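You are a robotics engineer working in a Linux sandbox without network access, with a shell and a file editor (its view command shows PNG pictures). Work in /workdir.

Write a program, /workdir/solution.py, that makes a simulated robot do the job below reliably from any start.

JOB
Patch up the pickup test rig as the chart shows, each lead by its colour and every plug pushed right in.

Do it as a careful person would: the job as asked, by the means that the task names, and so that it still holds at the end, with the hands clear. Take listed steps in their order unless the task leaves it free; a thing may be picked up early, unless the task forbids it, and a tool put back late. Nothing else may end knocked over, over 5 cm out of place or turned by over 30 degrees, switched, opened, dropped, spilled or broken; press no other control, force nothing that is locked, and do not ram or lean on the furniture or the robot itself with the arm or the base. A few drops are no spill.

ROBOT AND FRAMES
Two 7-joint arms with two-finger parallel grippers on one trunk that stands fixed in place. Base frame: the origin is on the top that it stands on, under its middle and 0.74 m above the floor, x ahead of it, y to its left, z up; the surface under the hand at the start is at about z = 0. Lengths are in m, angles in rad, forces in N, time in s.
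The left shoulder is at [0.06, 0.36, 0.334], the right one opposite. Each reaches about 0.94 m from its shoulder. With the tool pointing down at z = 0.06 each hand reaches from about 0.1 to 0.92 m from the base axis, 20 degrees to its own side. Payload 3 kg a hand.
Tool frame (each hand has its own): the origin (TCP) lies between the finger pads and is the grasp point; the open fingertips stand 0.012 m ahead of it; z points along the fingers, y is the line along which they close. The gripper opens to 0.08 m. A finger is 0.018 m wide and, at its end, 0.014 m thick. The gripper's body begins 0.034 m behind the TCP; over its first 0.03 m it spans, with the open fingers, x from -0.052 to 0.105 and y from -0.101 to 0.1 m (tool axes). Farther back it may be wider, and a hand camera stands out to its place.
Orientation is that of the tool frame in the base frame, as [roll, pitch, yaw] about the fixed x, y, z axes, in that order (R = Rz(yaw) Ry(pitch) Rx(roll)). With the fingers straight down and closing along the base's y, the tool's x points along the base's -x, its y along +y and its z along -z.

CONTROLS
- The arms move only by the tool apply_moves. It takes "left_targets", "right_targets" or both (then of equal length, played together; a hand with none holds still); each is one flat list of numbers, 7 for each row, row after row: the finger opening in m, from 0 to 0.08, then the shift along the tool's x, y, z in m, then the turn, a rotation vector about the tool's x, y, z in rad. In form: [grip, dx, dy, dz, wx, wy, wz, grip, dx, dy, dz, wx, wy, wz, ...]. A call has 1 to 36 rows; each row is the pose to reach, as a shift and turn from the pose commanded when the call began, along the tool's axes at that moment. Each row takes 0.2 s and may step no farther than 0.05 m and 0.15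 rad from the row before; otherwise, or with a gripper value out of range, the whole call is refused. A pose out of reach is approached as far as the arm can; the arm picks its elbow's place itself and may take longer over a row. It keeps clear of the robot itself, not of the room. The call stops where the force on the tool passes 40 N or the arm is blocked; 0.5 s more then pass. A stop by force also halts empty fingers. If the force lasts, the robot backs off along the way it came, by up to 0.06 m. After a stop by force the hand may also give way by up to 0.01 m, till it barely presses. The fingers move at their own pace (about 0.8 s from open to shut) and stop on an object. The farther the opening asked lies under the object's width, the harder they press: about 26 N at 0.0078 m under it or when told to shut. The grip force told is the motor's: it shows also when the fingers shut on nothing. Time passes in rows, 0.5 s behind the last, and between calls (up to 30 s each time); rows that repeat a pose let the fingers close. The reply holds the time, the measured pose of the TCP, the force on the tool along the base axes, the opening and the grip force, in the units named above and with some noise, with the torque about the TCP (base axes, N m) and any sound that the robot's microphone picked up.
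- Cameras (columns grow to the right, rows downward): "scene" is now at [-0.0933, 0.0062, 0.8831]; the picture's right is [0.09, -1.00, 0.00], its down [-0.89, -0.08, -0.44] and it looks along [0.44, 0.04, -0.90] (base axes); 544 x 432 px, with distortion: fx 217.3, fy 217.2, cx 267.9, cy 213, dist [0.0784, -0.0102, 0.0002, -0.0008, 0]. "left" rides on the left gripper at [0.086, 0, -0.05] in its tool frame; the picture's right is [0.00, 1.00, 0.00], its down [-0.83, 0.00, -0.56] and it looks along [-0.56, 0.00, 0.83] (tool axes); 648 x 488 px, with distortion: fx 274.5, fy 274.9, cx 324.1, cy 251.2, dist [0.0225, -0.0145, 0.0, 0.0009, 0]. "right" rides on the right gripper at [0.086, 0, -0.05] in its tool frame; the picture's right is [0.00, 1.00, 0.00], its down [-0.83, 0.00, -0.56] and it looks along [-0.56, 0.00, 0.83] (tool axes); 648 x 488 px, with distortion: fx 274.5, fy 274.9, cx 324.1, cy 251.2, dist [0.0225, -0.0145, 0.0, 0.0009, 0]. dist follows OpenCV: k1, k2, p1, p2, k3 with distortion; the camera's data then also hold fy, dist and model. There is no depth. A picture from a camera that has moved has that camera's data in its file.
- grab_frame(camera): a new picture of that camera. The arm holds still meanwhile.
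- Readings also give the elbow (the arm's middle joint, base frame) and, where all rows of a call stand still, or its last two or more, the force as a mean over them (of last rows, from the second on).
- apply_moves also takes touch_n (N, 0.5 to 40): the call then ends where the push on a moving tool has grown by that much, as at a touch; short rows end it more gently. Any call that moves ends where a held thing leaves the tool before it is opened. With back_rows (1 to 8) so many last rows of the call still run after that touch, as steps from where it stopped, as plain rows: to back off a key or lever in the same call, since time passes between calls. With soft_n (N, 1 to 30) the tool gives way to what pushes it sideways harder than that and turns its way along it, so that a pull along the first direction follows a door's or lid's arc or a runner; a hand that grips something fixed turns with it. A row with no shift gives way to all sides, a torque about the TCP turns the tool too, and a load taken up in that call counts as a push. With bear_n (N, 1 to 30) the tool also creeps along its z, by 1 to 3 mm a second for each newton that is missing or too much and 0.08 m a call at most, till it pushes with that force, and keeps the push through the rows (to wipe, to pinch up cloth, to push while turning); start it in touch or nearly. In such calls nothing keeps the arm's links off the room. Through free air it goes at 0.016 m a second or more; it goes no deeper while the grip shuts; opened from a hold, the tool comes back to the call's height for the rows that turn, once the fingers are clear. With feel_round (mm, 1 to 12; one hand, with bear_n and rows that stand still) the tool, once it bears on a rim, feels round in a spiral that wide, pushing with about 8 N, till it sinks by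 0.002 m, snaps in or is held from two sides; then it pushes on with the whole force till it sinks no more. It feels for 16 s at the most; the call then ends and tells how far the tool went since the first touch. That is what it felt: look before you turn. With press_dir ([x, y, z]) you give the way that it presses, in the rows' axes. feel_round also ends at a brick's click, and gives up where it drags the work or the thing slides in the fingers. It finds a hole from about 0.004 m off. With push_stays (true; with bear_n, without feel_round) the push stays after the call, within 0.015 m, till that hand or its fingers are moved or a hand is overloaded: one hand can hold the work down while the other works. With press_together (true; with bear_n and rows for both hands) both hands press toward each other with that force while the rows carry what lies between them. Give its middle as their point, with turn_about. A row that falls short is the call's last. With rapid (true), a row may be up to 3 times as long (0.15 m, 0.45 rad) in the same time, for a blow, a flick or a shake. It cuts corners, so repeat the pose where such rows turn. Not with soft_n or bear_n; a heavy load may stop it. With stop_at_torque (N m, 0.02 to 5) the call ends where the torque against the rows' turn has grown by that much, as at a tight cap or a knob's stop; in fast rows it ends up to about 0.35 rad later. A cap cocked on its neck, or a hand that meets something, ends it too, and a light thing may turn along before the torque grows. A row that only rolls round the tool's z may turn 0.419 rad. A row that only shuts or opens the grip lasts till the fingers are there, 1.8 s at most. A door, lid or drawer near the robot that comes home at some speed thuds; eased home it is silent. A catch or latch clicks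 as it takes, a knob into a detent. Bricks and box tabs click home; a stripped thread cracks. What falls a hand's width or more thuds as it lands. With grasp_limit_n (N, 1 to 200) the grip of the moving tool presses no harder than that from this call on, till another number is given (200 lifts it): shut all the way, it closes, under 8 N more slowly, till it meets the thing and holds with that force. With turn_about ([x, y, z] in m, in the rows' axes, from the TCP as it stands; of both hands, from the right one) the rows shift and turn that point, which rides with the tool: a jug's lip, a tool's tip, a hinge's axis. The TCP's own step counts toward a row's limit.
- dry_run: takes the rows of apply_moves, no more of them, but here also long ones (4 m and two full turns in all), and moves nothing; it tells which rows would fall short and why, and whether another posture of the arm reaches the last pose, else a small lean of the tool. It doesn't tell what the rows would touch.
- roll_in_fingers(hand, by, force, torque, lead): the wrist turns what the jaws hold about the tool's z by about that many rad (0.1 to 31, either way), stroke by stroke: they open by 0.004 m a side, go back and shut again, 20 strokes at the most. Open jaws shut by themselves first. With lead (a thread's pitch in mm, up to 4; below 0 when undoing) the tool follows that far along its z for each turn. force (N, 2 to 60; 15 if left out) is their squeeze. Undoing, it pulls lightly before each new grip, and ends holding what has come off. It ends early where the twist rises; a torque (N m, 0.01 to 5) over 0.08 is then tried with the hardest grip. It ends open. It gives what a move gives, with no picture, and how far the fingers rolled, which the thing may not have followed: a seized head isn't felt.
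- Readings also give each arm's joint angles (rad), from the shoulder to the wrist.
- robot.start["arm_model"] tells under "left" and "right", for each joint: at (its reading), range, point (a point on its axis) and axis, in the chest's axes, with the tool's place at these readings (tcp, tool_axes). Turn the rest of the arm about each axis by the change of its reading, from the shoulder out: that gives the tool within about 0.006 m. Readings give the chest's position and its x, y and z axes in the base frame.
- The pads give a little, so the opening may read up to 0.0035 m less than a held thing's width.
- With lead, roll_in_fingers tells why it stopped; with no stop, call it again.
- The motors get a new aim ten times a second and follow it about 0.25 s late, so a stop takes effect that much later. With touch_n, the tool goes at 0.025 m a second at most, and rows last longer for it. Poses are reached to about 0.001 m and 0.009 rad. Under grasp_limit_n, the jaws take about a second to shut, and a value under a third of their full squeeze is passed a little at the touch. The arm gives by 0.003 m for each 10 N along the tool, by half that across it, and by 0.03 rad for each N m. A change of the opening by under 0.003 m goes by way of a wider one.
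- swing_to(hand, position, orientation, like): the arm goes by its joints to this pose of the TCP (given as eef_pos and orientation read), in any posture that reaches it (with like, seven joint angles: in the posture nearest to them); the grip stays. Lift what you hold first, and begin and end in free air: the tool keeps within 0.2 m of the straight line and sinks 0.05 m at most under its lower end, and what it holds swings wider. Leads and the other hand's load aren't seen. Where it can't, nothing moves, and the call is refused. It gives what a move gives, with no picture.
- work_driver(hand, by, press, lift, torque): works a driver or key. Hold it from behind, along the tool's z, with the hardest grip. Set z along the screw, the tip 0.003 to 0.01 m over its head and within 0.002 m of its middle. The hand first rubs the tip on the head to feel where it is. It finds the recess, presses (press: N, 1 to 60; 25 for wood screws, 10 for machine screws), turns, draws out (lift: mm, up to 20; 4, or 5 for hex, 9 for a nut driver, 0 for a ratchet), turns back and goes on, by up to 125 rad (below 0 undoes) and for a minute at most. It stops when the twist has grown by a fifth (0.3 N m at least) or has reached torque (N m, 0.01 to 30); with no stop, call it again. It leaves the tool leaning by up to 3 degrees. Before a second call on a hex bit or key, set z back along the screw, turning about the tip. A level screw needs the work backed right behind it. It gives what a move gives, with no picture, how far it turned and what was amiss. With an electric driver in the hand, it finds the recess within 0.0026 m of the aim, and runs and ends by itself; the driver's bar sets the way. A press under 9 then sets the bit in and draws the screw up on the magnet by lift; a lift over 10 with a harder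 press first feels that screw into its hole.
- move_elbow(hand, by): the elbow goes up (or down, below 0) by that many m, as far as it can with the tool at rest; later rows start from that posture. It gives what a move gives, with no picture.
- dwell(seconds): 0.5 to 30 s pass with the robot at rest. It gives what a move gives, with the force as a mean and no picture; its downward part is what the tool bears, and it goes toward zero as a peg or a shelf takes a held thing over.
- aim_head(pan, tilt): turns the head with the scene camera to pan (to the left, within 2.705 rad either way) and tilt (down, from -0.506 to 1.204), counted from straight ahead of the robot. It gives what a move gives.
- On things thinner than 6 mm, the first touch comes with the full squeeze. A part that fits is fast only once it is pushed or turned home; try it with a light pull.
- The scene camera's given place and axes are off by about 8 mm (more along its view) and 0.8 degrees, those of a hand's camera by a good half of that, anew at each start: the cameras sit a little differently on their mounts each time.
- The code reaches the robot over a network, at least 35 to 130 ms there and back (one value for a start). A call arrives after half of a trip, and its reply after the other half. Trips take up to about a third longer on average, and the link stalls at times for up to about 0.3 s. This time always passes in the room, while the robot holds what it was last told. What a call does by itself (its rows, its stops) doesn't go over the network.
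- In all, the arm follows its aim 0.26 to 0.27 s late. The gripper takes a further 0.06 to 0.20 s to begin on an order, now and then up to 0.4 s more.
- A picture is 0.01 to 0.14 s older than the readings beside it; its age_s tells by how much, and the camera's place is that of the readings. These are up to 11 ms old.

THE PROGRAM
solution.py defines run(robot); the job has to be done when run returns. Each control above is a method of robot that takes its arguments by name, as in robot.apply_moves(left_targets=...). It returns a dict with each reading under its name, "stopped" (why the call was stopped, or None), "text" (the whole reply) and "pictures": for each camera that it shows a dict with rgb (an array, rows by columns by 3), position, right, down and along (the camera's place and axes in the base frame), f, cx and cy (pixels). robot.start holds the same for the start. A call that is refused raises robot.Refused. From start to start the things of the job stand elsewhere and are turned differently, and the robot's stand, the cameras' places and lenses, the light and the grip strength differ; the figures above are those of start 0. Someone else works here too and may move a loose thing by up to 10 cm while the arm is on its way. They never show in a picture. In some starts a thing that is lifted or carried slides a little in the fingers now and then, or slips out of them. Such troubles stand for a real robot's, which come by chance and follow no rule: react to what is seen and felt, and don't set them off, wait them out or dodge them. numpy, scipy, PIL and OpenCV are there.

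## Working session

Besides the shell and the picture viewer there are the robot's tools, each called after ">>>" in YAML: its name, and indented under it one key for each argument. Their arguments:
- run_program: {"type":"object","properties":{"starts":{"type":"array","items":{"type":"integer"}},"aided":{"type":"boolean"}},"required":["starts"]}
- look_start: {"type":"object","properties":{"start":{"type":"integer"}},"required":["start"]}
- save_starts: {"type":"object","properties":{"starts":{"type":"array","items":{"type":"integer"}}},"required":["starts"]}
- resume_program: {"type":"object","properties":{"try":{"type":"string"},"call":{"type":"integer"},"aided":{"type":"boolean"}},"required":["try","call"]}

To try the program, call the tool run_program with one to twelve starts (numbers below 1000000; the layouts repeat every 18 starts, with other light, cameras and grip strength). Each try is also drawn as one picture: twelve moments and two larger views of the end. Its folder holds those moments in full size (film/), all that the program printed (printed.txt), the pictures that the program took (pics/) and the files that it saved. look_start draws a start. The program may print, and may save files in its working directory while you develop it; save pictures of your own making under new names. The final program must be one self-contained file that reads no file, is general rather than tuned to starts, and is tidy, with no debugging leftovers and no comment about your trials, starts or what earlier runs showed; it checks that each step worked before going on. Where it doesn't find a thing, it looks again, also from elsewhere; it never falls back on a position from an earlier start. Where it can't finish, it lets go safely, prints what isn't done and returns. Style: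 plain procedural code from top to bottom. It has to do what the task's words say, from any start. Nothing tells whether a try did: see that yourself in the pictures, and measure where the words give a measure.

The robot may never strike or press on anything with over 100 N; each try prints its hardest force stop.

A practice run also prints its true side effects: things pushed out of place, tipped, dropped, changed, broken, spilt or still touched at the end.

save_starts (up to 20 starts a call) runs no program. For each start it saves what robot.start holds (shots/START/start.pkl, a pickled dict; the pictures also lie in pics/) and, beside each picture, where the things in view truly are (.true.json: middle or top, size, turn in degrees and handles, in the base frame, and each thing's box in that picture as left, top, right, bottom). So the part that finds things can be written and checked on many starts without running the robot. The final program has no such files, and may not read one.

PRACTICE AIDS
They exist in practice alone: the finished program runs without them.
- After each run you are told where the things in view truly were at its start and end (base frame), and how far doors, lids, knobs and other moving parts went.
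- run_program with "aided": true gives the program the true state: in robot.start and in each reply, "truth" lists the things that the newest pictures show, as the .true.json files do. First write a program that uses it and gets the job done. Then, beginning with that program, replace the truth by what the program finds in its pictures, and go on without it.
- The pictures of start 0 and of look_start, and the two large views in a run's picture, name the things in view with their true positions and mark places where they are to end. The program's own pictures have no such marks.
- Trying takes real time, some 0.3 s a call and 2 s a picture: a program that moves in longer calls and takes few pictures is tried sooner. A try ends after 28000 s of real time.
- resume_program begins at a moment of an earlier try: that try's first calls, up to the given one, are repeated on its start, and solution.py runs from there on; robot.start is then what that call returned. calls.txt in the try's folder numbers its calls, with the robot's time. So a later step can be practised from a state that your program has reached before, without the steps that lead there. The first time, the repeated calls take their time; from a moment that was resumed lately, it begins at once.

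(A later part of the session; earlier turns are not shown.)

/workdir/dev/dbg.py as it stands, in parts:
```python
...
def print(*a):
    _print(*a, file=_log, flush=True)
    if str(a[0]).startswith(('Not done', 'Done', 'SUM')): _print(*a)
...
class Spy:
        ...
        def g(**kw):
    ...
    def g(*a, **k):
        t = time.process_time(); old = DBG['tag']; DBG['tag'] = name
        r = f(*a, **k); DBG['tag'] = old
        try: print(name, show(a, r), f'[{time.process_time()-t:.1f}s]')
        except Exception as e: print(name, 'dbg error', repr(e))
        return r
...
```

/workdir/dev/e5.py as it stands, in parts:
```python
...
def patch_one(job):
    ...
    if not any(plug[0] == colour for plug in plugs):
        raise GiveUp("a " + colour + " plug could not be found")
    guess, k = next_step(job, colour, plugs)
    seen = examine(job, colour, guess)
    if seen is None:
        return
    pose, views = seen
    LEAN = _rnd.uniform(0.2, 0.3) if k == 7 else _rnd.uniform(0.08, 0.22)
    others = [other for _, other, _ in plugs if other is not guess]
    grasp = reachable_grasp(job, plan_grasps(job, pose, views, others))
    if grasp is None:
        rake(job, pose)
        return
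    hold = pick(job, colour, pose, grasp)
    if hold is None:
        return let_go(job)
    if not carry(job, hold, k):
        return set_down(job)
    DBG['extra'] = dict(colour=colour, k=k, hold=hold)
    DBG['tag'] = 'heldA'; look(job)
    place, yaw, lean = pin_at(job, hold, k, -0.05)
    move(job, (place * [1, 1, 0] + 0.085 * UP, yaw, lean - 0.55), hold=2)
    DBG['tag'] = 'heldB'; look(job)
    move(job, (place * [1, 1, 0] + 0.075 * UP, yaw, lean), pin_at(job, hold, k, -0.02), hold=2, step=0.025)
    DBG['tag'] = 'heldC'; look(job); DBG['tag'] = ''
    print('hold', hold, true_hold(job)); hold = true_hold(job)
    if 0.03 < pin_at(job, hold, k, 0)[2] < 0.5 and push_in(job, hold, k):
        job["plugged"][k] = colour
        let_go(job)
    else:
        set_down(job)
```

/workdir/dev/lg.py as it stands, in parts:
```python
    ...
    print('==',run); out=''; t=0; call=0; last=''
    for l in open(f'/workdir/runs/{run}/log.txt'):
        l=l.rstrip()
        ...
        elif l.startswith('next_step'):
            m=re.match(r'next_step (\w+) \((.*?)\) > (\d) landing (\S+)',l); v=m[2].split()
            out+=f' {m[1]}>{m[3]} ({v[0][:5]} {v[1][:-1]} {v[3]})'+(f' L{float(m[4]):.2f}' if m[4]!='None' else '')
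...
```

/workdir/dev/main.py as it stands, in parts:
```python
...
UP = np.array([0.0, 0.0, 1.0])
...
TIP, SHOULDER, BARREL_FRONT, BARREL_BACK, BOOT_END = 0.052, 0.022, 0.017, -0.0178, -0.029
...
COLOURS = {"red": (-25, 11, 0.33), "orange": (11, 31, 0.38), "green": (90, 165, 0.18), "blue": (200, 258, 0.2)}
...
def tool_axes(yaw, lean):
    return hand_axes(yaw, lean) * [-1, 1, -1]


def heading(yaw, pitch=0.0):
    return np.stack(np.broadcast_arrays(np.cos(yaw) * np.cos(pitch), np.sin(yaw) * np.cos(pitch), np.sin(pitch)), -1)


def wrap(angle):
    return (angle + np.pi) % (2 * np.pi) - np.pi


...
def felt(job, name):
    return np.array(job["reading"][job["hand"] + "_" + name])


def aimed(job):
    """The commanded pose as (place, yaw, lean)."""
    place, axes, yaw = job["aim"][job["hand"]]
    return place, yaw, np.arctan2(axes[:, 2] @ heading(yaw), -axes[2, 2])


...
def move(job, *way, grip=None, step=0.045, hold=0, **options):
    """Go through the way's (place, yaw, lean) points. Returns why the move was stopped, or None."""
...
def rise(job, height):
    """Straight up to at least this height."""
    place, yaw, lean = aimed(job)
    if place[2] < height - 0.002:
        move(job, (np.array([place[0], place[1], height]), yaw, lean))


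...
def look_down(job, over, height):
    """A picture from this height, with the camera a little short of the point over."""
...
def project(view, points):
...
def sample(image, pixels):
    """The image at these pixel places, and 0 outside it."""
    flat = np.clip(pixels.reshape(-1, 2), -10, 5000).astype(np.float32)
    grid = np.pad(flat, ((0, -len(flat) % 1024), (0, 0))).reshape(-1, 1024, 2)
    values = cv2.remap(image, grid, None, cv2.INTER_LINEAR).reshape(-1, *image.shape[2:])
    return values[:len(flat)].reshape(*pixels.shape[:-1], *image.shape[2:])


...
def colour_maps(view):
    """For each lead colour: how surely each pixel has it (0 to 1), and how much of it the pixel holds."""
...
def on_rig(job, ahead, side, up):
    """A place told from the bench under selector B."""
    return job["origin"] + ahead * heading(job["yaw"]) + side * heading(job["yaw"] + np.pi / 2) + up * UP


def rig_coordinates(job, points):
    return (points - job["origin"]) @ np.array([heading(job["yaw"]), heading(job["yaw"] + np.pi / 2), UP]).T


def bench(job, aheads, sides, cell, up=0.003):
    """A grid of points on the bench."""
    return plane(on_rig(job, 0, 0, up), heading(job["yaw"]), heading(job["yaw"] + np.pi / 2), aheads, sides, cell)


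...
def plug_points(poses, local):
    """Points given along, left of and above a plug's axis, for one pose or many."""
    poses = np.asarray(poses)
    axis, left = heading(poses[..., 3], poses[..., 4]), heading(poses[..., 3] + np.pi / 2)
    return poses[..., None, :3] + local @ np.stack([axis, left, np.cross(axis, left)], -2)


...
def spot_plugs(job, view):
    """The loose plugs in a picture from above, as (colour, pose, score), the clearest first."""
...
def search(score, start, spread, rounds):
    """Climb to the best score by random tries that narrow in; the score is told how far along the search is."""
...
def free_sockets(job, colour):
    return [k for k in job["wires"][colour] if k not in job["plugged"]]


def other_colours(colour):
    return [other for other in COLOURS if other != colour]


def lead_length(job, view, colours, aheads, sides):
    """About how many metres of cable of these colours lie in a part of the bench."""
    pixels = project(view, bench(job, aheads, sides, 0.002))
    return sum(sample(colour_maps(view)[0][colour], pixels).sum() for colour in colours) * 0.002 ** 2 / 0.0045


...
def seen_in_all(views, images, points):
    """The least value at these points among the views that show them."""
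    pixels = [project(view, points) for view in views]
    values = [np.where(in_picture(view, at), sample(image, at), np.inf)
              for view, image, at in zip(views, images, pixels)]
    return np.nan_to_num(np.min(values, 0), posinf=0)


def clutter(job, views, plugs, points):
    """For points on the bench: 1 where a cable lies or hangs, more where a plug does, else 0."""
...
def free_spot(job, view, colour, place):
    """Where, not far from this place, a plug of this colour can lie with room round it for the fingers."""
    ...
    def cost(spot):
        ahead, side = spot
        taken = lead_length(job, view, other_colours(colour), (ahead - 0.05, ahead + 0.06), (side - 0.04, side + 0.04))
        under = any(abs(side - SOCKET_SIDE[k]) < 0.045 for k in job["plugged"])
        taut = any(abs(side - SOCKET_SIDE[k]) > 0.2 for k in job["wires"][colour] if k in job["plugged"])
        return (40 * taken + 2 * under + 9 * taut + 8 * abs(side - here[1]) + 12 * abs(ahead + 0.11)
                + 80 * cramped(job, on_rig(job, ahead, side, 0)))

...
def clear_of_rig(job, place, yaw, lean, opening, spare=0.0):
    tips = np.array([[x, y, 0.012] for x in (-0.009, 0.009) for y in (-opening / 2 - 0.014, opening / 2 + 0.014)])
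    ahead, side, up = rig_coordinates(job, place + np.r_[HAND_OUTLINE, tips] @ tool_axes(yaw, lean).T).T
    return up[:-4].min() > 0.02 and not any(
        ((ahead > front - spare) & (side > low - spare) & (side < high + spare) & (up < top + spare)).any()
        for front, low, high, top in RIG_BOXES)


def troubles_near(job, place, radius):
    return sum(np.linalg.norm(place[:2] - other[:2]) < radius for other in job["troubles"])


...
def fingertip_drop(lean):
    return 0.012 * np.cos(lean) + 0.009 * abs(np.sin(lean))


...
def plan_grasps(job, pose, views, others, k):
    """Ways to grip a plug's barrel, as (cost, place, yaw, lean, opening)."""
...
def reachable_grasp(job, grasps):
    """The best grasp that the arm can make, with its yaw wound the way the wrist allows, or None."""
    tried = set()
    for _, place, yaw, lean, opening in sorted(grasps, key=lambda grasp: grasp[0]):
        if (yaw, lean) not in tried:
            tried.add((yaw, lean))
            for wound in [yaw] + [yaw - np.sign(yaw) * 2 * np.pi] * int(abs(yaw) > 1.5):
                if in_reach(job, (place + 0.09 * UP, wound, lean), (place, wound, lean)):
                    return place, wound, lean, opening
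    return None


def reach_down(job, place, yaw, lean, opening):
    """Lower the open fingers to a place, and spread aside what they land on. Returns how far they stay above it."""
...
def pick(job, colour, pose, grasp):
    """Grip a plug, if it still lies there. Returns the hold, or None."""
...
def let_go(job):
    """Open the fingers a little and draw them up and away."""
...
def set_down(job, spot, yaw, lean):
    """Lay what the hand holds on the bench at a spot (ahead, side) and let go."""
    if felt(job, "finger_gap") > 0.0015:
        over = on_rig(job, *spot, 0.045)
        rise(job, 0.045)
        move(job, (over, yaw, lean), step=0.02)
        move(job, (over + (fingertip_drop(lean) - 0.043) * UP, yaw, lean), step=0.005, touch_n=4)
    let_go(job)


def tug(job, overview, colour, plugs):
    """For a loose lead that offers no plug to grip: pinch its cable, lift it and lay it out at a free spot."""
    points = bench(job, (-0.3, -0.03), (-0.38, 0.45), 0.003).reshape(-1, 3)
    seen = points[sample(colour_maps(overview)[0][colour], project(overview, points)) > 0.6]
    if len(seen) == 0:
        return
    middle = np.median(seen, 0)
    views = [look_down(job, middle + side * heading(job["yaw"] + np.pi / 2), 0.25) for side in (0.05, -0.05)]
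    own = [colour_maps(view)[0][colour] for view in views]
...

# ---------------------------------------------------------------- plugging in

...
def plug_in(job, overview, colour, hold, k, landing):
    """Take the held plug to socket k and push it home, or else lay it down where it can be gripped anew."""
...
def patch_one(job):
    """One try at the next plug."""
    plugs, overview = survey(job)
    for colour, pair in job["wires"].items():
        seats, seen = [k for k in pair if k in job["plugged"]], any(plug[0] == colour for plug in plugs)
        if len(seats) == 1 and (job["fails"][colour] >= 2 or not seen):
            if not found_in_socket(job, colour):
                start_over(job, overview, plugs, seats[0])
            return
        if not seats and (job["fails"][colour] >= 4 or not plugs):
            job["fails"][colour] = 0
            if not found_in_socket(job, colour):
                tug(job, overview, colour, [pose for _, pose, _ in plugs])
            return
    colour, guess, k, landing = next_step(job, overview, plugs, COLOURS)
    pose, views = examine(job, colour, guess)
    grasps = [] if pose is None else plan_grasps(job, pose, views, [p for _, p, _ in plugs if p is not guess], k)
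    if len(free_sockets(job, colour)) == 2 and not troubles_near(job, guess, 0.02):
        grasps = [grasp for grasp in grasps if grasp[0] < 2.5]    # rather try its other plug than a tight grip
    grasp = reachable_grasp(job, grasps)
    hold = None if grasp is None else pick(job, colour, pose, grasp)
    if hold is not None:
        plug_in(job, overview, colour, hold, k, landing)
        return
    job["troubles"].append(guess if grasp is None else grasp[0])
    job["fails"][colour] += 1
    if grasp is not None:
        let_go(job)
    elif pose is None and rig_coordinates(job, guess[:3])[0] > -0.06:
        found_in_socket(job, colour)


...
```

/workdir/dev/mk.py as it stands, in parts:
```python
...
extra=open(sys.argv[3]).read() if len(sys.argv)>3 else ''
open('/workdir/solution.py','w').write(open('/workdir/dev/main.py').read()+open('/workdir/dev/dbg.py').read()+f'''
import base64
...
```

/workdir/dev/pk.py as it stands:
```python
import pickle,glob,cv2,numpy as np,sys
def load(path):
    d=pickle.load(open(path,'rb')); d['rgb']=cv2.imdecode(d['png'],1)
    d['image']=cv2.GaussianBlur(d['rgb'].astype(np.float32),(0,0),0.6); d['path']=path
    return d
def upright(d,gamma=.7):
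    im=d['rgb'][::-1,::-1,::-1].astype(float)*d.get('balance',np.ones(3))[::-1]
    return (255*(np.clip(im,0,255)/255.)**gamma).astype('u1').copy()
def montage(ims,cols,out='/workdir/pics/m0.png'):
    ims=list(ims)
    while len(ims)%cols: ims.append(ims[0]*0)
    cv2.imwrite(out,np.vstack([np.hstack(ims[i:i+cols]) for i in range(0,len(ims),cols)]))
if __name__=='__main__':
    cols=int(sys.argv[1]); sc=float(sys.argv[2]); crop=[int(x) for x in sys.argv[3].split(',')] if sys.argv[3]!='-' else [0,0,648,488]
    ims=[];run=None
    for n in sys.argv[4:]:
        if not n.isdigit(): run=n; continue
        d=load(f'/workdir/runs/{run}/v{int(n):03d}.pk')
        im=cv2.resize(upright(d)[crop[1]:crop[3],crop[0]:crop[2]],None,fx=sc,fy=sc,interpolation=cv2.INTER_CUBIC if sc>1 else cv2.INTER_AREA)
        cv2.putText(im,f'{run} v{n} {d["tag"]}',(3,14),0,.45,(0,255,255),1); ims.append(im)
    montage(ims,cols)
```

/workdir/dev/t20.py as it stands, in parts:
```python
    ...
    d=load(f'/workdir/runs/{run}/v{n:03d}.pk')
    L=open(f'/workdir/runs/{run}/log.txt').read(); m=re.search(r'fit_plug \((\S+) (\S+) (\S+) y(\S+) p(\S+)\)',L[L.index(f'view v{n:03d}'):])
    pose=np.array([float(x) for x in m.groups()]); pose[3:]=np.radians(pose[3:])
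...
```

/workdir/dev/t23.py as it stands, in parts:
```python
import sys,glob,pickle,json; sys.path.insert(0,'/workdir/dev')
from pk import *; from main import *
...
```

```bash
cd /workdir && cp dev/main.py dev/main_v5.py && python - <<'E'
s=open('dev/main.py').read()
def rep(a,b):
    global s
    assert s.count(a)==1,(s.count(a),a)
    s=s.replace(a,b)
a=s.index('def tug('); b=s.index('# ---------------------------------------------------------------- plugging in')
s=s[:a]+'''def draw_from_under(job, views, colour, pose):
    """If another lead crosses the plug that was just gripped, draw the plug back along the bench first."""
    line = plug_points(pose, np.outer(np.linspace(BOOT_END, TIP, 60), [1, 0, 0]))
    others = [sum(colour_maps(view)[0][other] for other in other_colours(colour)) for view in views]
    if all((sample(image, project(view, line)) > 0.6).sum() > 1 for view, image in zip(views, others)):
        place, yaw, lean = aimed(job)
        move(job, (place - 0.055 * heading(pose[3]) + 0.003 * UP, yaw, lean), step=0.02, touch_n=8)


def plan_pinches(job, views, colour, plugs, points, yaws):
    """Ways to pinch a cable where it lies flat and free among these points, as (cost, place, yaw, lean, opening)."""
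    own = [colour_maps(view)[0][colour] for view in views]
    points, pinches = points[seen_in_all(views, own, points) > 0.6], []
    for yaw in yaws if len(points) else ():
        line = np.outer(np.linspace(-0.011, 0.011, 7), heading(yaw))
        pads = np.concatenate([line + side * offset * heading(yaw + np.pi / 2)
                               for side in (-1, 1) for offset in np.linspace(0.007, 0.022, 6)])
        along = seen_in_all(views, own, points[:, None] + line).mean(-1)
        costs = 20 * clutter(job, views, plugs, points[:, None] + pads).mean(-1) + 4 * (1 - along)
        good = (along > 0.6) & (costs < 2.5)
        for (cost, point), lean in itertools.product(zip(costs[good], points[good]), (0.0, -0.3)):
            place = point * [1, 1, 0] + (job["origin"][2] + fingertip_drop(lean) + 0.0008) * UP
            if clear_of_rig(job, place, yaw, lean, 0.014) and not troubles_near(job, place, 0.012):
                pinches.append((cost - 3 * lean, place, yaw, lean, 0.014))
    return pinches


def pinch_near(job, pinches, near):
    """Make the best of these pinches that is near a point. Returns whether the cable is held."""
    pinch = reachable_grasp(job, [(cost + 15 * np.linalg.norm(place - near), place, *rest)
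                                  for cost, place, *rest in pinches])
    if pinch is None:
        return False
    place, yaw, lean, opening = pinch
    job["troubles"].append(place)
    rise(job, 0.11)
    if not move(job, (place + 0.09 * UP, yaw, lean), grip=opening) and reach_down(job, *pinch) < 0.002:
        move(job, aimed(job), grip=0.0)
        if 0.0015 < felt(job, "finger_gap") < 0.006:
            return True
    let_go(job)
    return False


def pull_clear(job, overview, views, colour, pose, plugs):
    """Take a hemmed-in plug to a free spot by the cable just behind it. Returns whether that was tried."""
    behind = np.array([[-back, side, 0] for back in np.arange(0.04, 0.09, 0.002)
                       for side in np.arange(-0.02, 0.021, 0.001) if abs(side) < 0.4 * (back - 0.025)])
    points = plug_points(np.r_[pose[:2], job["origin"][2] + 0.003, pose[3], 0], behind)
    pinches = plan_pinches(job, views, colour, plugs, points, wrap(pose[3] + np.linspace(-0.6, 0.6, 9)))
    if pinch_near(job, pinches, pose[:3]):
        back = np.linalg.norm(aimed(job)[0] - pose[:3])
        ahead, side = free_spot(job, overview, colour, pose[:3])
        draw_from_under(job, views, colour, pose)
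        set_down(job, (ahead - back, side), job["yaw"], aimed(job)[2])
    return bool(pinches)


def lay_out_anew(job, overview, colour, plugs):
    """For a loose lead that offers no plug to grip: lift it by its cable and lay it out at a free spot."""
    points = bench(job, (-0.3, -0.03), (-0.38, 0.45), 0.003).reshape(-1, 3)
    seen = points[sample(colour_maps(overview)[0][colour], project(overview, points)) > 0.6]
    if len(seen) == 0:
        return
    middle = np.median(seen, 0)
    views = [look_down(job, middle + side * heading(job["yaw"] + np.pi / 2), 0.25) for side in (0.05, -0.05)]
    yaws = job["yaw"] + np.linspace(-np.pi / 2, np.pi / 2, 18, endpoint=False)
    if pinch_near(job, plan_pinches(job, views, colour, plugs, points, yaws), middle):
        place, yaw, lean = aimed(job)
        ahead, side, _ = rig_coordinates(job, place)
        if not move(job, (place + 0.2 * UP, yaw, lean), step=0.02, touch_n=6):
            ahead, side, lean = -0.2, free_spot(job, overview, colour, place)[1], -0.2
            move(job, (on_rig(job, -0.06, side, 0.25), yaw, lean), step=0.02)
        set_down(job, (ahead, side), yaw, lean)


'''+s[b:]
rep('''        taken = lead_length(job, view, other_colours(colour), (ahead - 0.05, ahead + 0.06), (side - 0.04, side + 0.04))
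''','''        taken = lead_length(job, view, COLOURS, (ahead - 0.04, ahead + 0.06), (side - 0.04, side + 0.04))
''')
rep('''                tug(job, overview, colour, [pose for _, pose, _ in plugs])''','''                lay_out_anew(job, overview, colour, [pose for _, pose, _ in plugs])''')
rep('''    grasps = [] if pose is None else plan_grasps(job, pose, views, [p for _, p, _ in plugs if p is not guess], k)
    if len(free_sockets(job, colour)) == 2 and not troubles_near(job, guess, 0.02):
        grasps = [grasp for grasp in grasps if grasp[0] < 2.5]    # rather try its other plug than a tight grip
    grasp = reachable_grasp(job, grasps)
    hold = None if grasp is None else pick(job, colour, pose, grasp)
    if hold is not None:
        plug_in(job, overview, colour, hold, k, landing)
        return
''','''    others = [other for _, other, _ in plugs if other is not guess]
    grasps = [] if pose is None else plan_grasps(job, pose, views, others, k)
    if pose is not None and not any(grasp[0] < 2.5 for grasp in grasps):
        if pull_clear(job, overview, views, colour, pose, others + [pose]):
            job["fails"][colour] += 1
            return
        if len(free_sockets(job, colour)) == 2 and not troubles_near(job, guess, 0.02):
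            grasps = []    # its other plug is tried before a tight grip is
    grasp = reachable_grasp(job, grasps)
    hold = None if grasp is None else pick(job, colour, pose, grasp)
    if hold is not None:
        draw_from_under(job, views, colour, pose)
        plug_in(job, overview, colour, hold, k, landing)
        return
''')
rep('''        if len(seats) == 1 and (job["fails"][colour] >= 2 or not seen):''','''        if len(seats) == 1 and (job["fails"][colour] >= 3 or not seen):''')
rep('''        over = on_rig(job, *spot, 0.045)
        rise(job, 0.045)
        move(job, (over, yaw, lean), step=0.02)
''','''        over = on_rig(job, *spot, 0.045)
        rise(job, 0.045)
        if move(job, (over, yaw, lean), step=0.02, touch_n=10):
            over, yaw, lean = aimed(job)[0] * [1, 1, 0] + over[2] * UP, *aimed(job)[1:]
''')
open('dev/main.py','w').write(s)
d=open('dev/dbg.py').read().replace("'tug', ","'lay_out_anew', 'pull_clear', 'pinch_near', ")
open('dev/dbg.py','w').write(d)
d=open('dev/lg.py').read().replace("('tug',","('tug','lay_out','pull_clear T','pinch_near T',")
open('dev/lg.py','w').write(d)
E
cat > dev/t24.py <<'E'
# draw the planned near pinch and free spot for examine views: RUN:first examine view
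import sys,re; sys.path.insert(0,'/workdir/dev')
from pk import *; import main as M; from main import *
ims=[]
for a in sys.argv[1:]:
    run,n=a.split(':'); n=int(n)
    vs=[load(f'/workdir/runs/{run}/v{k:03d}.pk') for k in (n,n+1)]; job=dict(vs[0]['job'],troubles=[])
    k=n-1
    while load(f'/workdir/runs/{run}/v{k-1:03d}.pk')['tag']=='survey': k-=1
    ov=load(f'/workdir/runs/{run}/v{k:03d}.pk')
    L=open(f'/workdir/runs/{run}/log.txt').read(); i=L.index(f'view v{n:03d}'); m=re.search(r'fit_plug \((\S+) (\S+) (\S+) y(\S+) p(\S+)\)',L[i:])
    colour=re.findall(r'next_step (\w+)',L[:i])[-1]
    pose=np.array([float(x) for x in m.groups()]); pose[3:]=np.radians(pose[3:])
    others=[p for c,p,s in spot_plugs(job,ov) if s>.6 and np.linalg.norm(p[:2]-pose[:2])>.008]
    im=np.ascontiguousarray(upright(ov)[::-1,::-1]); rec={}
    def pn(job,pinches,near):
        if not pinches: return False
        c,p,y,l,o=min(pinches,key=lambda p:p[0]+15*np.linalg.norm(p[1]-near)); rec['c']=round(c,2),len(pinches); job['aim']={'left':(p,tool_axes(y,l),y)}
        for s in (-1,1):
            q=np.array([p*[1,1,0]+x*heading(y)+s*w*heading(y+np.pi/2) for x,w in ((-.009,o/2),(.009,o/2),(.009,o/2+.014),(-.009,o/2+.014))])
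            cv2.polylines(im,[project(ov,q).round().astype(int)],1,(0,255,255))
        return True
    def sd(job,spot,yaw,lean):
        cv2.arrowedLine(im,*[tuple(project(ov,on_rig(job,spot[0]+d,spot[1],0)).round().astype(int)) for d in (0,.1)],(255,0,255))
    M.pinch_near=pn; M.set_down=sd; M.move=lambda *a,**k: rec.update(back=1)
    M.pull_clear(job,ov,vs,colour,pose,others+[pose]); rec2=dict(rec); M.draw_from_under(job,vs,colour,pose)
    print(a,colour,rec, 'best grasp',min([g[0] for g in plan_grasps(job,pose,vs,others,5)],default=None))
    ims.append(cv2.resize(im[::-1,::-1][130:430,150:630],None,fx=1,fy=1))
montage(ims,3)
E
python dev/t24.py 016_start324:21 016_start324:36 016_start324:75 016_start324:97 016_start324:115 016_start328:38 016_start328:64 016_start328:68 013_start24:28 013_start24:37 016_start330:15 011_start3:11
```

```text
016_start324:21 green {'c': (np.float32(0.01), 524)} best grasp None
016_start324:36 green {'c': (np.float32(0.0), 248), 'back': 1} best grasp None
016_start324:75 green {'c': (np.float32(0.02), 183), 'back': 1} best grasp None
016_start324:97 green {'c': (np.float32(0.0), 327), 'back': 1} best grasp 4.410792827606201
016_start324:115 green {'c': (np.float32(0.81), 16)} best grasp None
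016_start328:38 orange {} best grasp None
016_start328:64 orange {} best grasp 2.7462730407714844
016_start328:68 orange {'c': (np.float32(0.12), 194), 'back': 1} best grasp 0.30000001192092896
013_start24:28 orange {'c': (np.float32(0.1), 118), 'back': 1} best grasp None
013_start24:37 orange {'c': (np.float32(1.27), 6)} best grasp 4.699127197265625
016_start330:15 red {'c': (np.float32(0.17), 62)} best grasp 3.5732593059082545
011_start3:11 red {'c': (np.float32(0.0), 536)} best grasp 0.0
```

View /workdir/pics/m0.png

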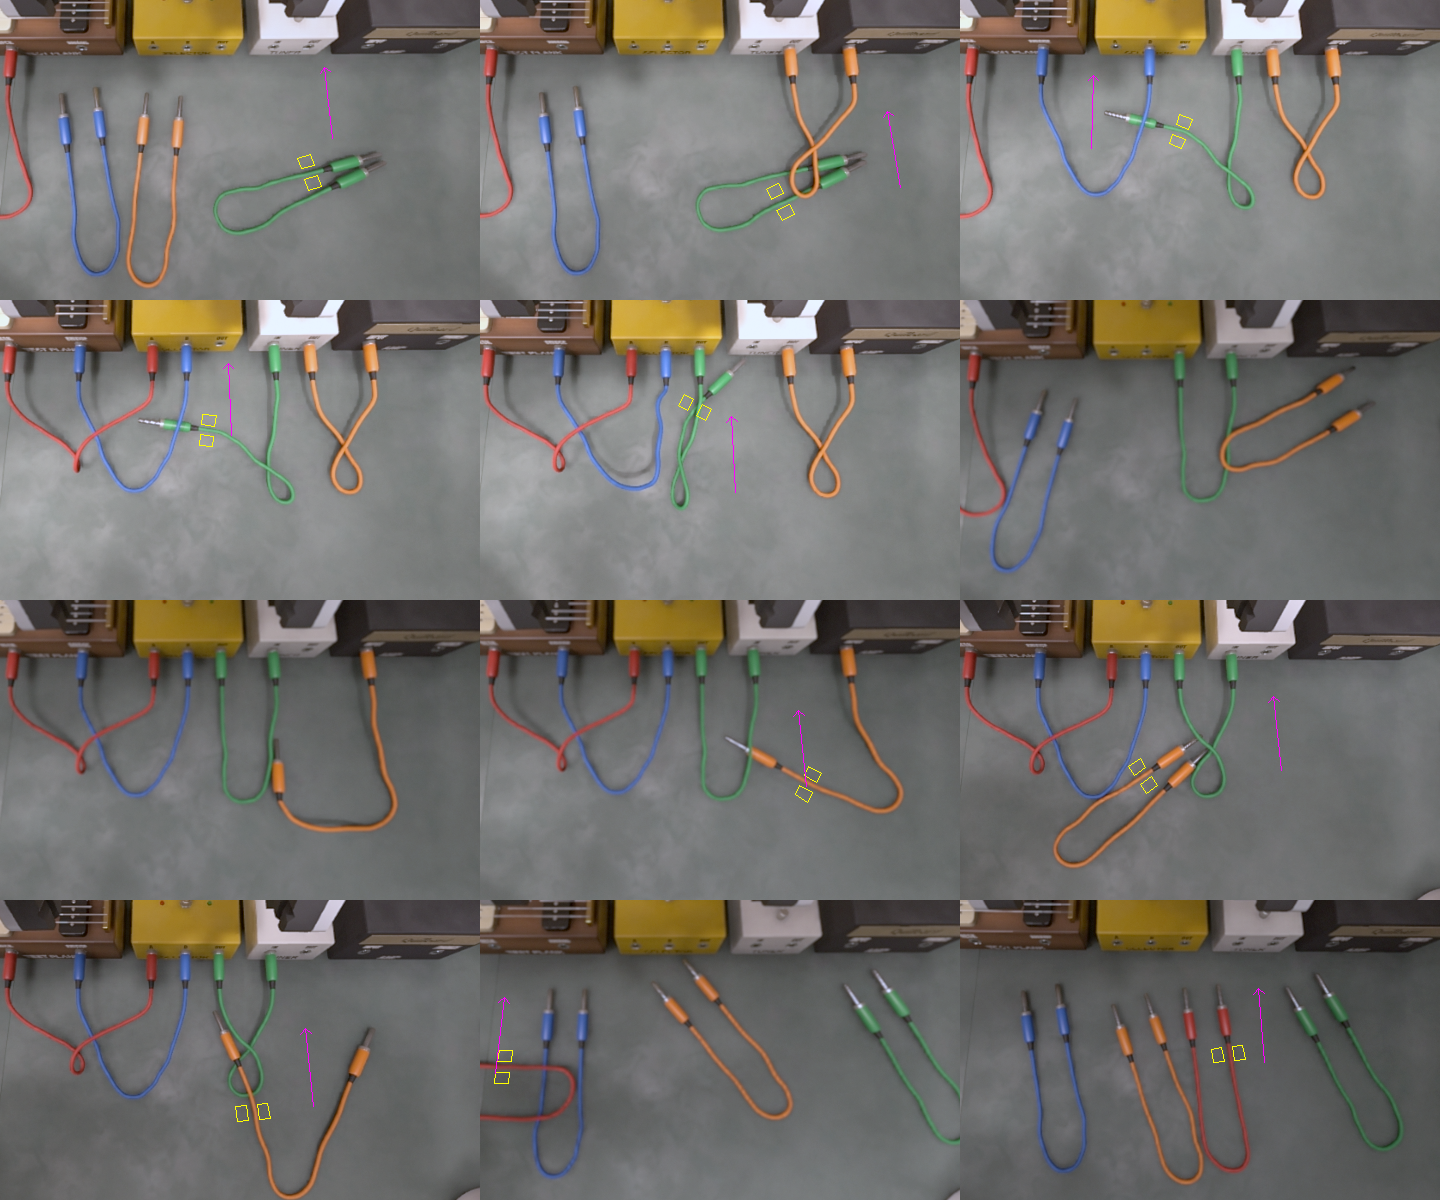

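```bash
cd /workdir && wc -l dev/main.py && sed -n 1,420p dev/main.py
```

```text
1278 dev/main.py
"""Patch up the pickup test rig as its chart shows.

The hand's camera is calibrated on the rig's sockets and the wiring is read off the chart.
Then, in an order that buries no loose plug under a finished lead, each plug is found, gripped
by its barrel, measured in the fingers and pushed home. At the end every seat is looked at.
"""
import functools
import itertools

import cv2
import numpy as np
from scipy import ndimage
from scipy.optimize import least_squares
from scipy.spatial.transform import Rotation

UP = np.array([0.0, 0.0, 1.0])

# The rig: its sockets from left to right, and how far each lies to the left of selector B.
SOCKET_NAMES = ("plank NECK", "plank BRIDGE", "selector A", "selector B", "selector OUT",
                "tuner IN", "tuner OUT", "amp INPUT", "amp PHONES")
SOCKET_SIDE = np.array([0.228, 0.138, 0.044, 0.0, -0.044, -0.113, -0.159, -0.236, -0.332])
SOCKET_HEIGHT = 0.030
SELECTOR_WIDTH = 0.132
# What the hand keeps out of: from this far ahead of the sockets, from side, to side, up to this height.
RIG_BOXES = ((-0.003, -0.2, 0.29, 0.06), (0.008, -0.2, 0.29, 0.079),
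             (-0.003, -0.385, -0.185, 0.089), (0.028, -0.385, -0.185, 0.11))

# A plug, along its axis from the middle of the barrel.
TIP, SHOULDER, BARREL_FRONT, BARREL_BACK, BOOT_END = 0.052, 0.022, 0.017, -0.0178, -0.029
BARREL_RADIUS = 0.0065
# Its edges as seen from behind: place along it, radius, angle from its top, and whether its
# colour lies inside (1) or outside (-1) of the edge, or the edge is one of the metal (0).
HELD_EDGES = np.array([(along, radius, angle, kind) for along, radius, angles, kind in (
    (BOOT_END, 0.0024, np.linspace(-1.3, 1.3, 9), 1), (BARREL_BACK, 0.004, np.linspace(-1.7, 1.7, 13), -1),
    (BARREL_BACK, 0.0058, (-2.3, -2.0, 2.0, 2.3), 1), (-0.012, BARREL_RADIUS, (-1.6, -1.4, 1.4, 1.6), 1),
    (BARREL_FRONT, 0.0062, np.linspace(-0.9, 0.9, 7), 0),
    (SHOULDER, 0.0064, (-1.2, -1.0, -0.8, -0.6, 0.6, 0.8, 1.0, 1.2), 0),
    (TIP - 0.0022, 0.0032, np.linspace(-1.2, 1.2, 9), 0)) for angle in angles])

# Hue from, hue to (degrees) and least saturation, with the mat balanced to grey.
COLOURS = {"red": (-25, 11, 0.33), "orange": (11, 31, 0.38), "green": (90, 165, 0.18), "blue": (200, 258, 0.2)}

# The arm and the hand.
ARM_ROOTS = {"left": np.array([0.06, 0.36, 0.334]), "right": np.array([0.06, -0.36, 0.334])}
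WRIST_UP, WRIST_BACK = 0.207, 0.088    # where the wrist lies from the TCP
TIGHTEST_FOLD = 0.225    # from the arm's root to the wrist
NEAREST_GRIP = 0.315     # from the arm's root to the TCP, seen from above
CAMERA_MOUNT = np.array([0.086, 0.0, -0.05])
HAND_OUTLINE = np.array([[x, y, -0.036] for x in (-0.021, 0.021) for y in np.linspace(-0.103, 0.103, 9)]
                        + [[x, y, -0.07] for x in (-0.03, 0.03) for y in np.linspace(-0.103, 0.103, 9)]
                        + [[x, y, z] for x, z in ((-0.053, -0.044), (0.092, -0.048), (0.11, -0.068))
                           for y in (-0.025, 0.025)])
LOOK_DOWN = -0.4      # with this lean the camera looks down on the bench
CARRY_HEIGHT = 0.085
HANG_HEIGHT = 0.41    # a lead that is held this high by one plug hangs clear of the others
OPEN = 0.08


class GiveUp(Exception):
    """The job cannot be finished."""


# ---------------------------------------------------------------- moving

def hand_axes(yaw, lean):
    """The hand's frame: ahead, left and up, with the camera behind and the wrist leaning back by lean."""
    return Rotation.from_euler("yz", [-lean, yaw]).as_matrix()


def tool_axes(yaw, lean):
    return hand_axes(yaw, lean) * [-1, 1, -1]


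def heading(yaw, pitch=0.0):
    return np.stack(np.broadcast_arrays(np.cos(yaw) * np.cos(pitch), np.sin(yaw) * np.cos(pitch), np.sin(pitch)), -1)


def wrap(angle):
    return (angle + np.pi) % (2 * np.pi) - np.pi


def tool_pose(job):
    reading, hand = job["reading"], job["hand"]
    return np.array(reading[hand + "_eef_pos"]), Rotation.from_euler("xyz", reading[hand + "_orientation"]).as_matrix()


def felt(job, name):
    return np.array(job["reading"][job["hand"] + "_" + name])


def aimed(job):
    """The commanded pose as (place, yaw, lean)."""
    place, axes, yaw = job["aim"][job["hand"]]
    return place, yaw, np.arctan2(axes[:, 2] @ heading(yaw), -axes[2, 2])


def with_elbow_room(job, place, yaw, lean):
    """A place that would fold the arm too tightly is moved outward, though not up to the rig."""
    wrist = place + WRIST_UP * hand_axes(yaw, lean)[:, 2] - ARM_ROOTS[job["hand"]]
    out = np.hypot(*wrist[:2])
    lacking = WRIST_BACK + np.sqrt(max(TIGHTEST_FOLD ** 2 - wrist[2] ** 2, 0)) - out
    room = -0.07 - rig_coordinates(job, place)[0]
    return place + max(min(lacking, room), 0) * wrist * [1, 1, 0] / out


def rows_along(job, way, grip, step):
    """Rows from the commanded pose through the way's (place, yaw, lean) points."""
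    before, rows = aimed(job), []
    for point in way:
        shift, turn = np.linalg.norm(point[0] - before[0]), np.hypot(point[1] - before[1], point[2] - before[2])
        count = max(1, int(np.ceil(max(shift / step, turn / 0.12))))
        for k in range(1, count + 1):
            place, yaw, lean = (a + (b - a) * k / count for a, b in zip(before, point))
            rows.append((grip, with_elbow_room(job, place, yaw, lean), yaw, lean))
        before = point
    return rows


def as_targets(job, rows):
    start, axes, _ = job["aim"][job["hand"]]
    flat = []
    for grip, place, yaw, lean in rows:
        flat += [grip, *(axes.T @ (place - start)), *Rotation.from_matrix(axes.T @ tool_axes(yaw, lean)).as_rotvec()]
    return {job["hand"] + "_targets": [float(v) for v in flat]}


def move(job, *way, grip=None, step=0.045, hold=0, **options):
    """Go through the way's (place, yaw, lean) points. Returns why the move was stopped, or None."""
    hand = job["hand"]
    job["grip"][hand] = job["grip"][hand] if grip is None else grip
    rows = rows_along(job, way, job["grip"][hand], step)
    rows += rows[-1:] * hold
    while rows:
        part, rows = rows[:22], rows[22:]
        job["reading"] = job["robot"].apply_moves(**as_targets(job, part), **options)
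        job["heard"] += job["reading"].get("heard", "") + " "
        _, goal, yaw, lean = part[-1]
        place, axes = tool_pose(job)
        if job["reading"]["stopped"] or np.linalg.norm(place - goal) > 0.012:
            near = min(part, key=lambda row: np.linalg.norm(row[1] - place)
                       + 0.1 * np.linalg.norm(tool_axes(*row[2:]) - axes))[2]
            job["aim"][hand] = (place, axes, near + wrap(np.arctan2(-axes[0, 1], axes[1, 1]) - near))
            return job["reading"]["stopped"] or "it fell short"
        job["aim"][hand] = (goal, tool_axes(yaw, lean), yaw)
    return None


def correct(job, point, tolerance):
    """Go to a point in free air and take out what the measured pose is still off by."""
    for _ in range(4):
        stopped = move(job, point, hold=1)
        place, axes = tool_pose(job)
        if stopped or np.linalg.norm(place - point[0]) < tolerance:
            return stopped
        job["aim"][job["hand"]] = (place, axes, point[1])
    return None


def in_reach(job, *way):
    rows = rows_along(job, way, job["grip"][job["hand"]], 0.15)
    keep = sorted(set(np.linspace(0, len(rows) - 1, 30).round().astype(int)))
    return "fall short" not in job["robot"].dry_run(**as_targets(job, [rows[k] for k in keep]))["text"]


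def rise(job, height):
    """Straight up to at least this height."""
    place, yaw, lean = aimed(job)
    if place[2] < height - 0.002:
        move(job, (np.array([place[0], place[1], height]), yaw, lean))


def cramped(job, place):
    """By how much a place lies too near the arm's root for an upright grip."""
    return max(NEAREST_GRIP - np.hypot(*(place - ARM_ROOTS[job["hand"]])[:2]), 0)


def straighten(job):
    """Rise high above the bench, and swing the elbow and the wrist back into line."""
    hand = job["hand"]
    out = aimed(job)[0] - ARM_ROOTS[hand]
    outward = np.arctan2(out[1], out[0])
    rise(job, 0.28)
    place, yaw, _ = aimed(job)
    if place[2] < 0.25:    # a wrist that has flipped over can only rise with the fingers pointing outward
        move(job, (place + 0.03 * UP, yaw + wrap(outward - yaw), 0.3))
        move(job, (np.array([place[0], place[1], 0.28]), aimed(job)[1], 0.7))
    place, axes = aimed(job)[0], tool_axes(job["yaw"], LOOK_DOWN)
    if place[2] > 0.15:
        place = np.array([place[0], place[1], max(place[2], 0.28)])
        first = -outward if hand == "left" else outward
        try:
            job["reading"] = job["robot"].swing_to(
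                hand=hand, position=list(place), orientation=list(Rotation.from_matrix(axes).as_euler("xyz")),
                like=[first, 0.0, 0.0, 2.2, 0.0, 1.3, first])
        except job["robot"].Refused:
            return
        job["aim"][hand] = (place, axes, job["yaw"])


def park(job, hand):
    working, job["hand"] = job["hand"], hand
    rise(job, 0.32)
    move(job, (np.array([0.38, 0.6 if hand == "left" else -0.6, 0.34]), 0.0, 0.0), grip=OPEN)
    job["hand"] = working


# ---------------------------------------------------------------- cameras

def as_view(picture):
    view = dict(picture, pos=np.array(picture["position"], float),
                axes=np.array([picture["right"], picture["down"], picture["along"]], float))
    view["image"] = cv2.GaussianBlur(picture["rgb"].astype(np.float32), (0, 0), 0.6)
    return view


def shifted(view, fix):
    """The view with its camera shifted and turned on its mount."""
    return dict(view, pos=view["pos"] + fix[:3] @ view["axes"],
                axes=Rotation.from_rotvec(fix[3:]).as_matrix() @ view["axes"])


def look(job):
    """A picture from the working hand, which has to be at rest."""
    hand = job["hand"]
    view = as_view(job["robot"].grab_frame(camera=hand)["pictures"][hand])
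    place, axes = tool_pose(job)
    view["pos"] = place + axes @ CAMERA_MOUNT
    view["balance"] = job["balance"].get(hand, np.ones(3))
    return shifted(view, job["fix"].get(hand, np.zeros(6)))


def look_down(job, over, height):
    """A picture from this height, with the camera a little short of the point over."""
    axes = tool_axes(job["yaw"], LOOK_DOWN)
    place = np.array([over[0], over[1], height]) - 0.1 * height * heading(job["yaw"]) - axes @ CAMERA_MOUNT
    stopped = move(job, (place, job["yaw"], LOOK_DOWN), grip=OPEN, hold=2)
    joints = np.abs(felt(job, "joint angles"))
    if (stopped or place[2] > 0.25) and (joints[2] > 0.35 or joints[4] > 1.0):
        straighten(job)
        move(job, (place, job["yaw"], LOOK_DOWN), hold=2)
    return look(job)


def project(view, points):
    local = (points - view["pos"]) @ view["axes"].T
    depth = np.maximum(local[..., 2], 1e-3)
    x, y = local[..., 0] / depth, local[..., 1] / depth
    k1, k2, p1, p2, k3 = view.get("dist", np.zeros(5))
    r2 = np.minimum(x * x + y * y, 2.6)
    radial = 1 + r2 * (k1 + r2 * (k2 + r2 * k3))
    u = x * radial + 2 * p1 * x * y + p2 * (r2 + 2 * x * x)
    v = y * radial + p1 * (r2 + 2 * y * y) + 2 * p2 * x * y
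    return np.stack([view["f"] * u + view["cx"], view.get("fy", view["f"]) * v + view["cy"]], -1)


def sample(image, pixels):
    """The image at these pixel places, and 0 outside it."""
    flat = np.clip(pixels.reshape(-1, 2), -10, 5000).astype(np.float32)
    grid = np.pad(flat, ((0, -len(flat) % 1024), (0, 0))).reshape(-1, 1024, 2)
    values = cv2.remap(image, grid, None, cv2.INTER_LINEAR).reshape(-1, *image.shape[2:])
    return values[:len(flat)].reshape(*pixels.shape[:-1], *image.shape[2:])


def in_picture(view, pixels):
    height, width = view["image"].shape[:2]
    return (pixels > 2).all(-1) & (pixels < [width - 3, height - 3]).all(-1)


def hues(view):
    """Hue in degrees, chroma and saturation of each pixel."""
    image = view["image"] * np.float32(view.get("balance", 1))
    a = image[..., 0] - (image[..., 1] + image[..., 2]) / 2
    b = (image[..., 1] - image[..., 2]) * np.float32(0.866)
    chroma = np.hypot(a, b) * np.clip((240 - view["image"].min(-1)) / 40, 0, 1)    # overexposed white has no colour
    return (np.degrees(np.arctan2(b, a)) + 60) % 360 - 60, chroma, chroma / (image.max(-1) + 15)


def colour_maps(view):
    """For each lead colour: how surely each pixel has it (0 to 1), and how much of it the pixel holds."""
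    if "sure" not in view:
        hue, chroma, saturation = hues(view)
        glare = np.clip((view["image"].max(-1) - 235) / 15, 0, 1)
        view["sure"], view["amount"], view["tinted"] = {}, {}, {}
        for colour, (low, high, least) in COLOURS.items():
            if colour == "orange":    # a highlight turns it pale and yellowish
                high, least = high + 8 * glare, least - 0.15 * glare
            window = np.clip(0.5 + np.minimum(hue - low, high - hue) / 4, 0, 1)
            view["amount"][colour] = amount = window * chroma
            share = amount / (cv2.dilate(amount, np.ones((7, 7))) + 1)    # leaves out the blur round thin things
            view["tinted"][colour] = np.clip(0.5 + (saturation - least) / 0.12, 0, window)
            sure = np.clip(0.5 + (share - 0.5) / 0.25, 0, view["tinted"][colour])
            flanked = cv2.morphologyEx(sure, cv2.MORPH_CLOSE, np.ones((11, 11)))
            view["sure"][colour] = np.maximum(sure, np.minimum(flanked, glare))
        view["any"] = np.minimum(sum(view["sure"].values()), 1)
    return view["sure"], view["amount"]


def plane(origin, across, down, a_range, b_range, cell):
    """A grid of points: columns along across, rows along down."""
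    a, b = np.arange(a_range[0], a_range[1] + cell / 2, cell), np.arange(b_range[0], b_range[1] + cell / 2, cell)
    return origin + a[None, :, None] * across + b[:, None, None] * down


# ---------------------------------------------------------------- the rig and its chart

def on_rig(job, ahead, side, up):
    """A place told from the bench under selector B."""
    return job["origin"] + ahead * heading(job["yaw"]) + side * heading(job["yaw"] + np.pi / 2) + up * UP


def rig_coordinates(job, points):
    return (points - job["origin"]) @ np.array([heading(job["yaw"]), heading(job["yaw"] + np.pi / 2), UP]).T


def bench(job, aheads, sides, cell, up=0.003):
    """A grid of points on the bench."""
    return plane(on_rig(job, 0, 0, up), heading(job["yaw"]), heading(job["yaw"] + np.pi / 2), aheads, sides, cell)


def yellow_patches(view, points):
    hue, _, saturation = hues(view)
    yellow = ((hue > 34) & (hue < 58) & (saturation > 0.55)).astype(np.float32)
    count, labels = cv2.connectedComponents((sample(yellow, project(view, points)) > 0.5).astype(np.uint8))
    sizes = np.bincount(labels.ravel())
    return [points[labels == k] for k in range(1, count) if sizes[k] > 300]


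def find_selector(view):
    """The middle of the yellow box's lower front edge, or None."""
    found = []
    for patch in yellow_patches(view, plane(np.zeros(3), np.eye(3)[0], np.eye(3)[1], (0.2, 1.0), (-0.8, 0.8), 0.002)):
        front = np.percentile(patch[:, 0], 1)
        low, high = np.percentile(patch[patch[:, 0] < front + 0.025, 1], [1, 99])
        if front < 0.7 and 0.65 < (high - low) / SELECTOR_WIDTH < 1.4 and np.ptp(patch[:, 0]) > 0.06:
            found.append((-len(patch), front, (low + high) / 2))
    return np.array([*min(found)[1:], 0.0]) if found else None


def find_rig(job):
    robot = job["robot"]
    origin = find_selector(as_view(robot.start["pictures"]["scene"]))
    if origin is None:
        park(job, "left")
        park(job, "right")
        for pan in (0.0, 0.5, -0.5):
            robot.aim_head(pan=pan, tilt=1.0)
            origin = find_selector(as_view(robot.grab_frame(camera="scene")["pictures"]["scene"]))
            if origin is not None:
                break
        else:
            raise GiveUp("the rig is nowhere to be seen")
    job["origin"] = origin


def find_socket(job, view, guess, reach):
    """The pixel of the dark hole in a bright nut that is nearest to the guess, or None."""
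    cell, half = 0.00025, 24
    span = (-reach - half * cell, reach + half * cell)
    points = plane(guess, heading(job["yaw"] + np.pi / 2), UP, span, span, cell)
    pixels = project(view, points)
    grey = np.sqrt(sample(view["image"], pixels).mean(-1) + 4)
    radius = np.hypot(*np.mgrid[-half:half + 1, -half:half + 1]) * cell
    disc = (radius <= half * cell).astype(np.float32)
    shape = np.clip((radius - 0.0037) / 0.0005, -1, 1).astype(np.float32)
    shape = (shape - shape[disc > 0].mean()) * disc
    mean, square = (cv2.filter2D(image, -1, disc / disc.sum()) for image in (grey, grey * grey))
    spread = np.sqrt((np.maximum(square - mean * mean, 0) + 0.05) * disc.sum() * (shape * shape).sum())
    whole = cv2.erode(in_picture(view, pixels).astype(np.uint8), np.ones_like(disc, np.uint8), borderValue=0)
    score = cv2.filter2D(grey, -1, shape) / spread * whole
    row, column = np.unravel_index(score.argmax(), score.shape)
    if score[row, column] < 0.78 or not whole[row - 1:row + 2, column - 1:column + 2].all():
        return None
    weights = np.maximum(score - score[row, column] + 0.04, 0)[row - 4:row + 5, column - 4:column + 5]
    return np.average(pixels[row - 4:row + 5, column - 4:column + 5].reshape(-1, 2), 0, weights.ravel())


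def adjust(job, sightings, fix, slack):
    """Fit the camera's place on its mount, the rig's place and each socket's to the sightings."""
    def sockets_for(values):
        side = heading(values[9] + np.pi / 2)
        return values[6:9] + SOCKET_HEIGHT * UP + SOCKET_SIDE[:, None] * side + values[10:].reshape(-1, 3)

    def misses(values):
        sockets = sockets_for(values)
        seen = [project(shifted(view, values[:6]), sockets[k]) - pixel for view, k, pixel in sightings]
        doubts = [values[:3] / 0.03, values[3:6] / 0.05, [values[8] / 0.02, values[9] / 0.5], values[10:] / slack]
        return np.concatenate(seen + doubts)

    fit = least_squares(misses, np.r_[fix, job["origin"], job["yaw"], np.zeros(27)], loss="soft_l1", f_scale=0.3,
                        x_scale=0.001, max_nfev=60)
    job["origin"], job["yaw"], job["sockets"] = fit.x[6:9], fit.x[9], sockets_for(fit.x)
    return fit.x[:6], np.hypot(*fit.fun[:2 * len(sightings)].reshape(-1, 2).T)


def sight_sockets(job, views, fix, reach):
    sightings = []
    for view, (k, socket) in itertools.product(views, enumerate(job["sockets"])):
        fixed = shifted(view, fix)
        ray = socket - fixed["pos"]
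        if k not in job["plugged"] and np.linalg.norm(ray) < min(0.3, ray @ heading(job["yaw"]) / 0.55):
            pixel = find_socket(job, fixed, socket, reach)
            if pixel is not None:
                sightings.append((view, k, pixel))
    return sightings


def calibrate(job, wider):
    """Look at the sockets from many sides. Returns whether the pictures agree on where they are."""
    hand = job["hand"]
    job["fix"].pop(hand, None)
    views, fix = [], np.zeros(6)
    for ahead, side, up, yaw, lean in ((-0.09, 0.0, 0.115, 0.0, 0.1), (-0.06, 0.19, 0.08, 0.0, 0.1),
                                       (-0.08, 0.14, 0.085, -0.7, 0.1), (-0.06, 0.03, 0.095, 0.0, -0.3),
                                       (-0.06, -0.06, 0.11, 0.0, 0.45), (-0.08, -0.12, 0.085, 0.7, 0.1),
                                       (-0.06, -0.19, 0.08, 0.0, 0.1)):
        point = (on_rig(job, ahead - wider, side + wider, up + wider), job["yaw"] + yaw, lean)
        if in_reach(job, point) and not move(job, point, grip=OPEN, hold=3):
            views.append(look(job))
            sightings = sight_sockets(job, views[:1], fix, 0.018) if len(views) == 1 else []
            if len(sightings) >= 3:
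```

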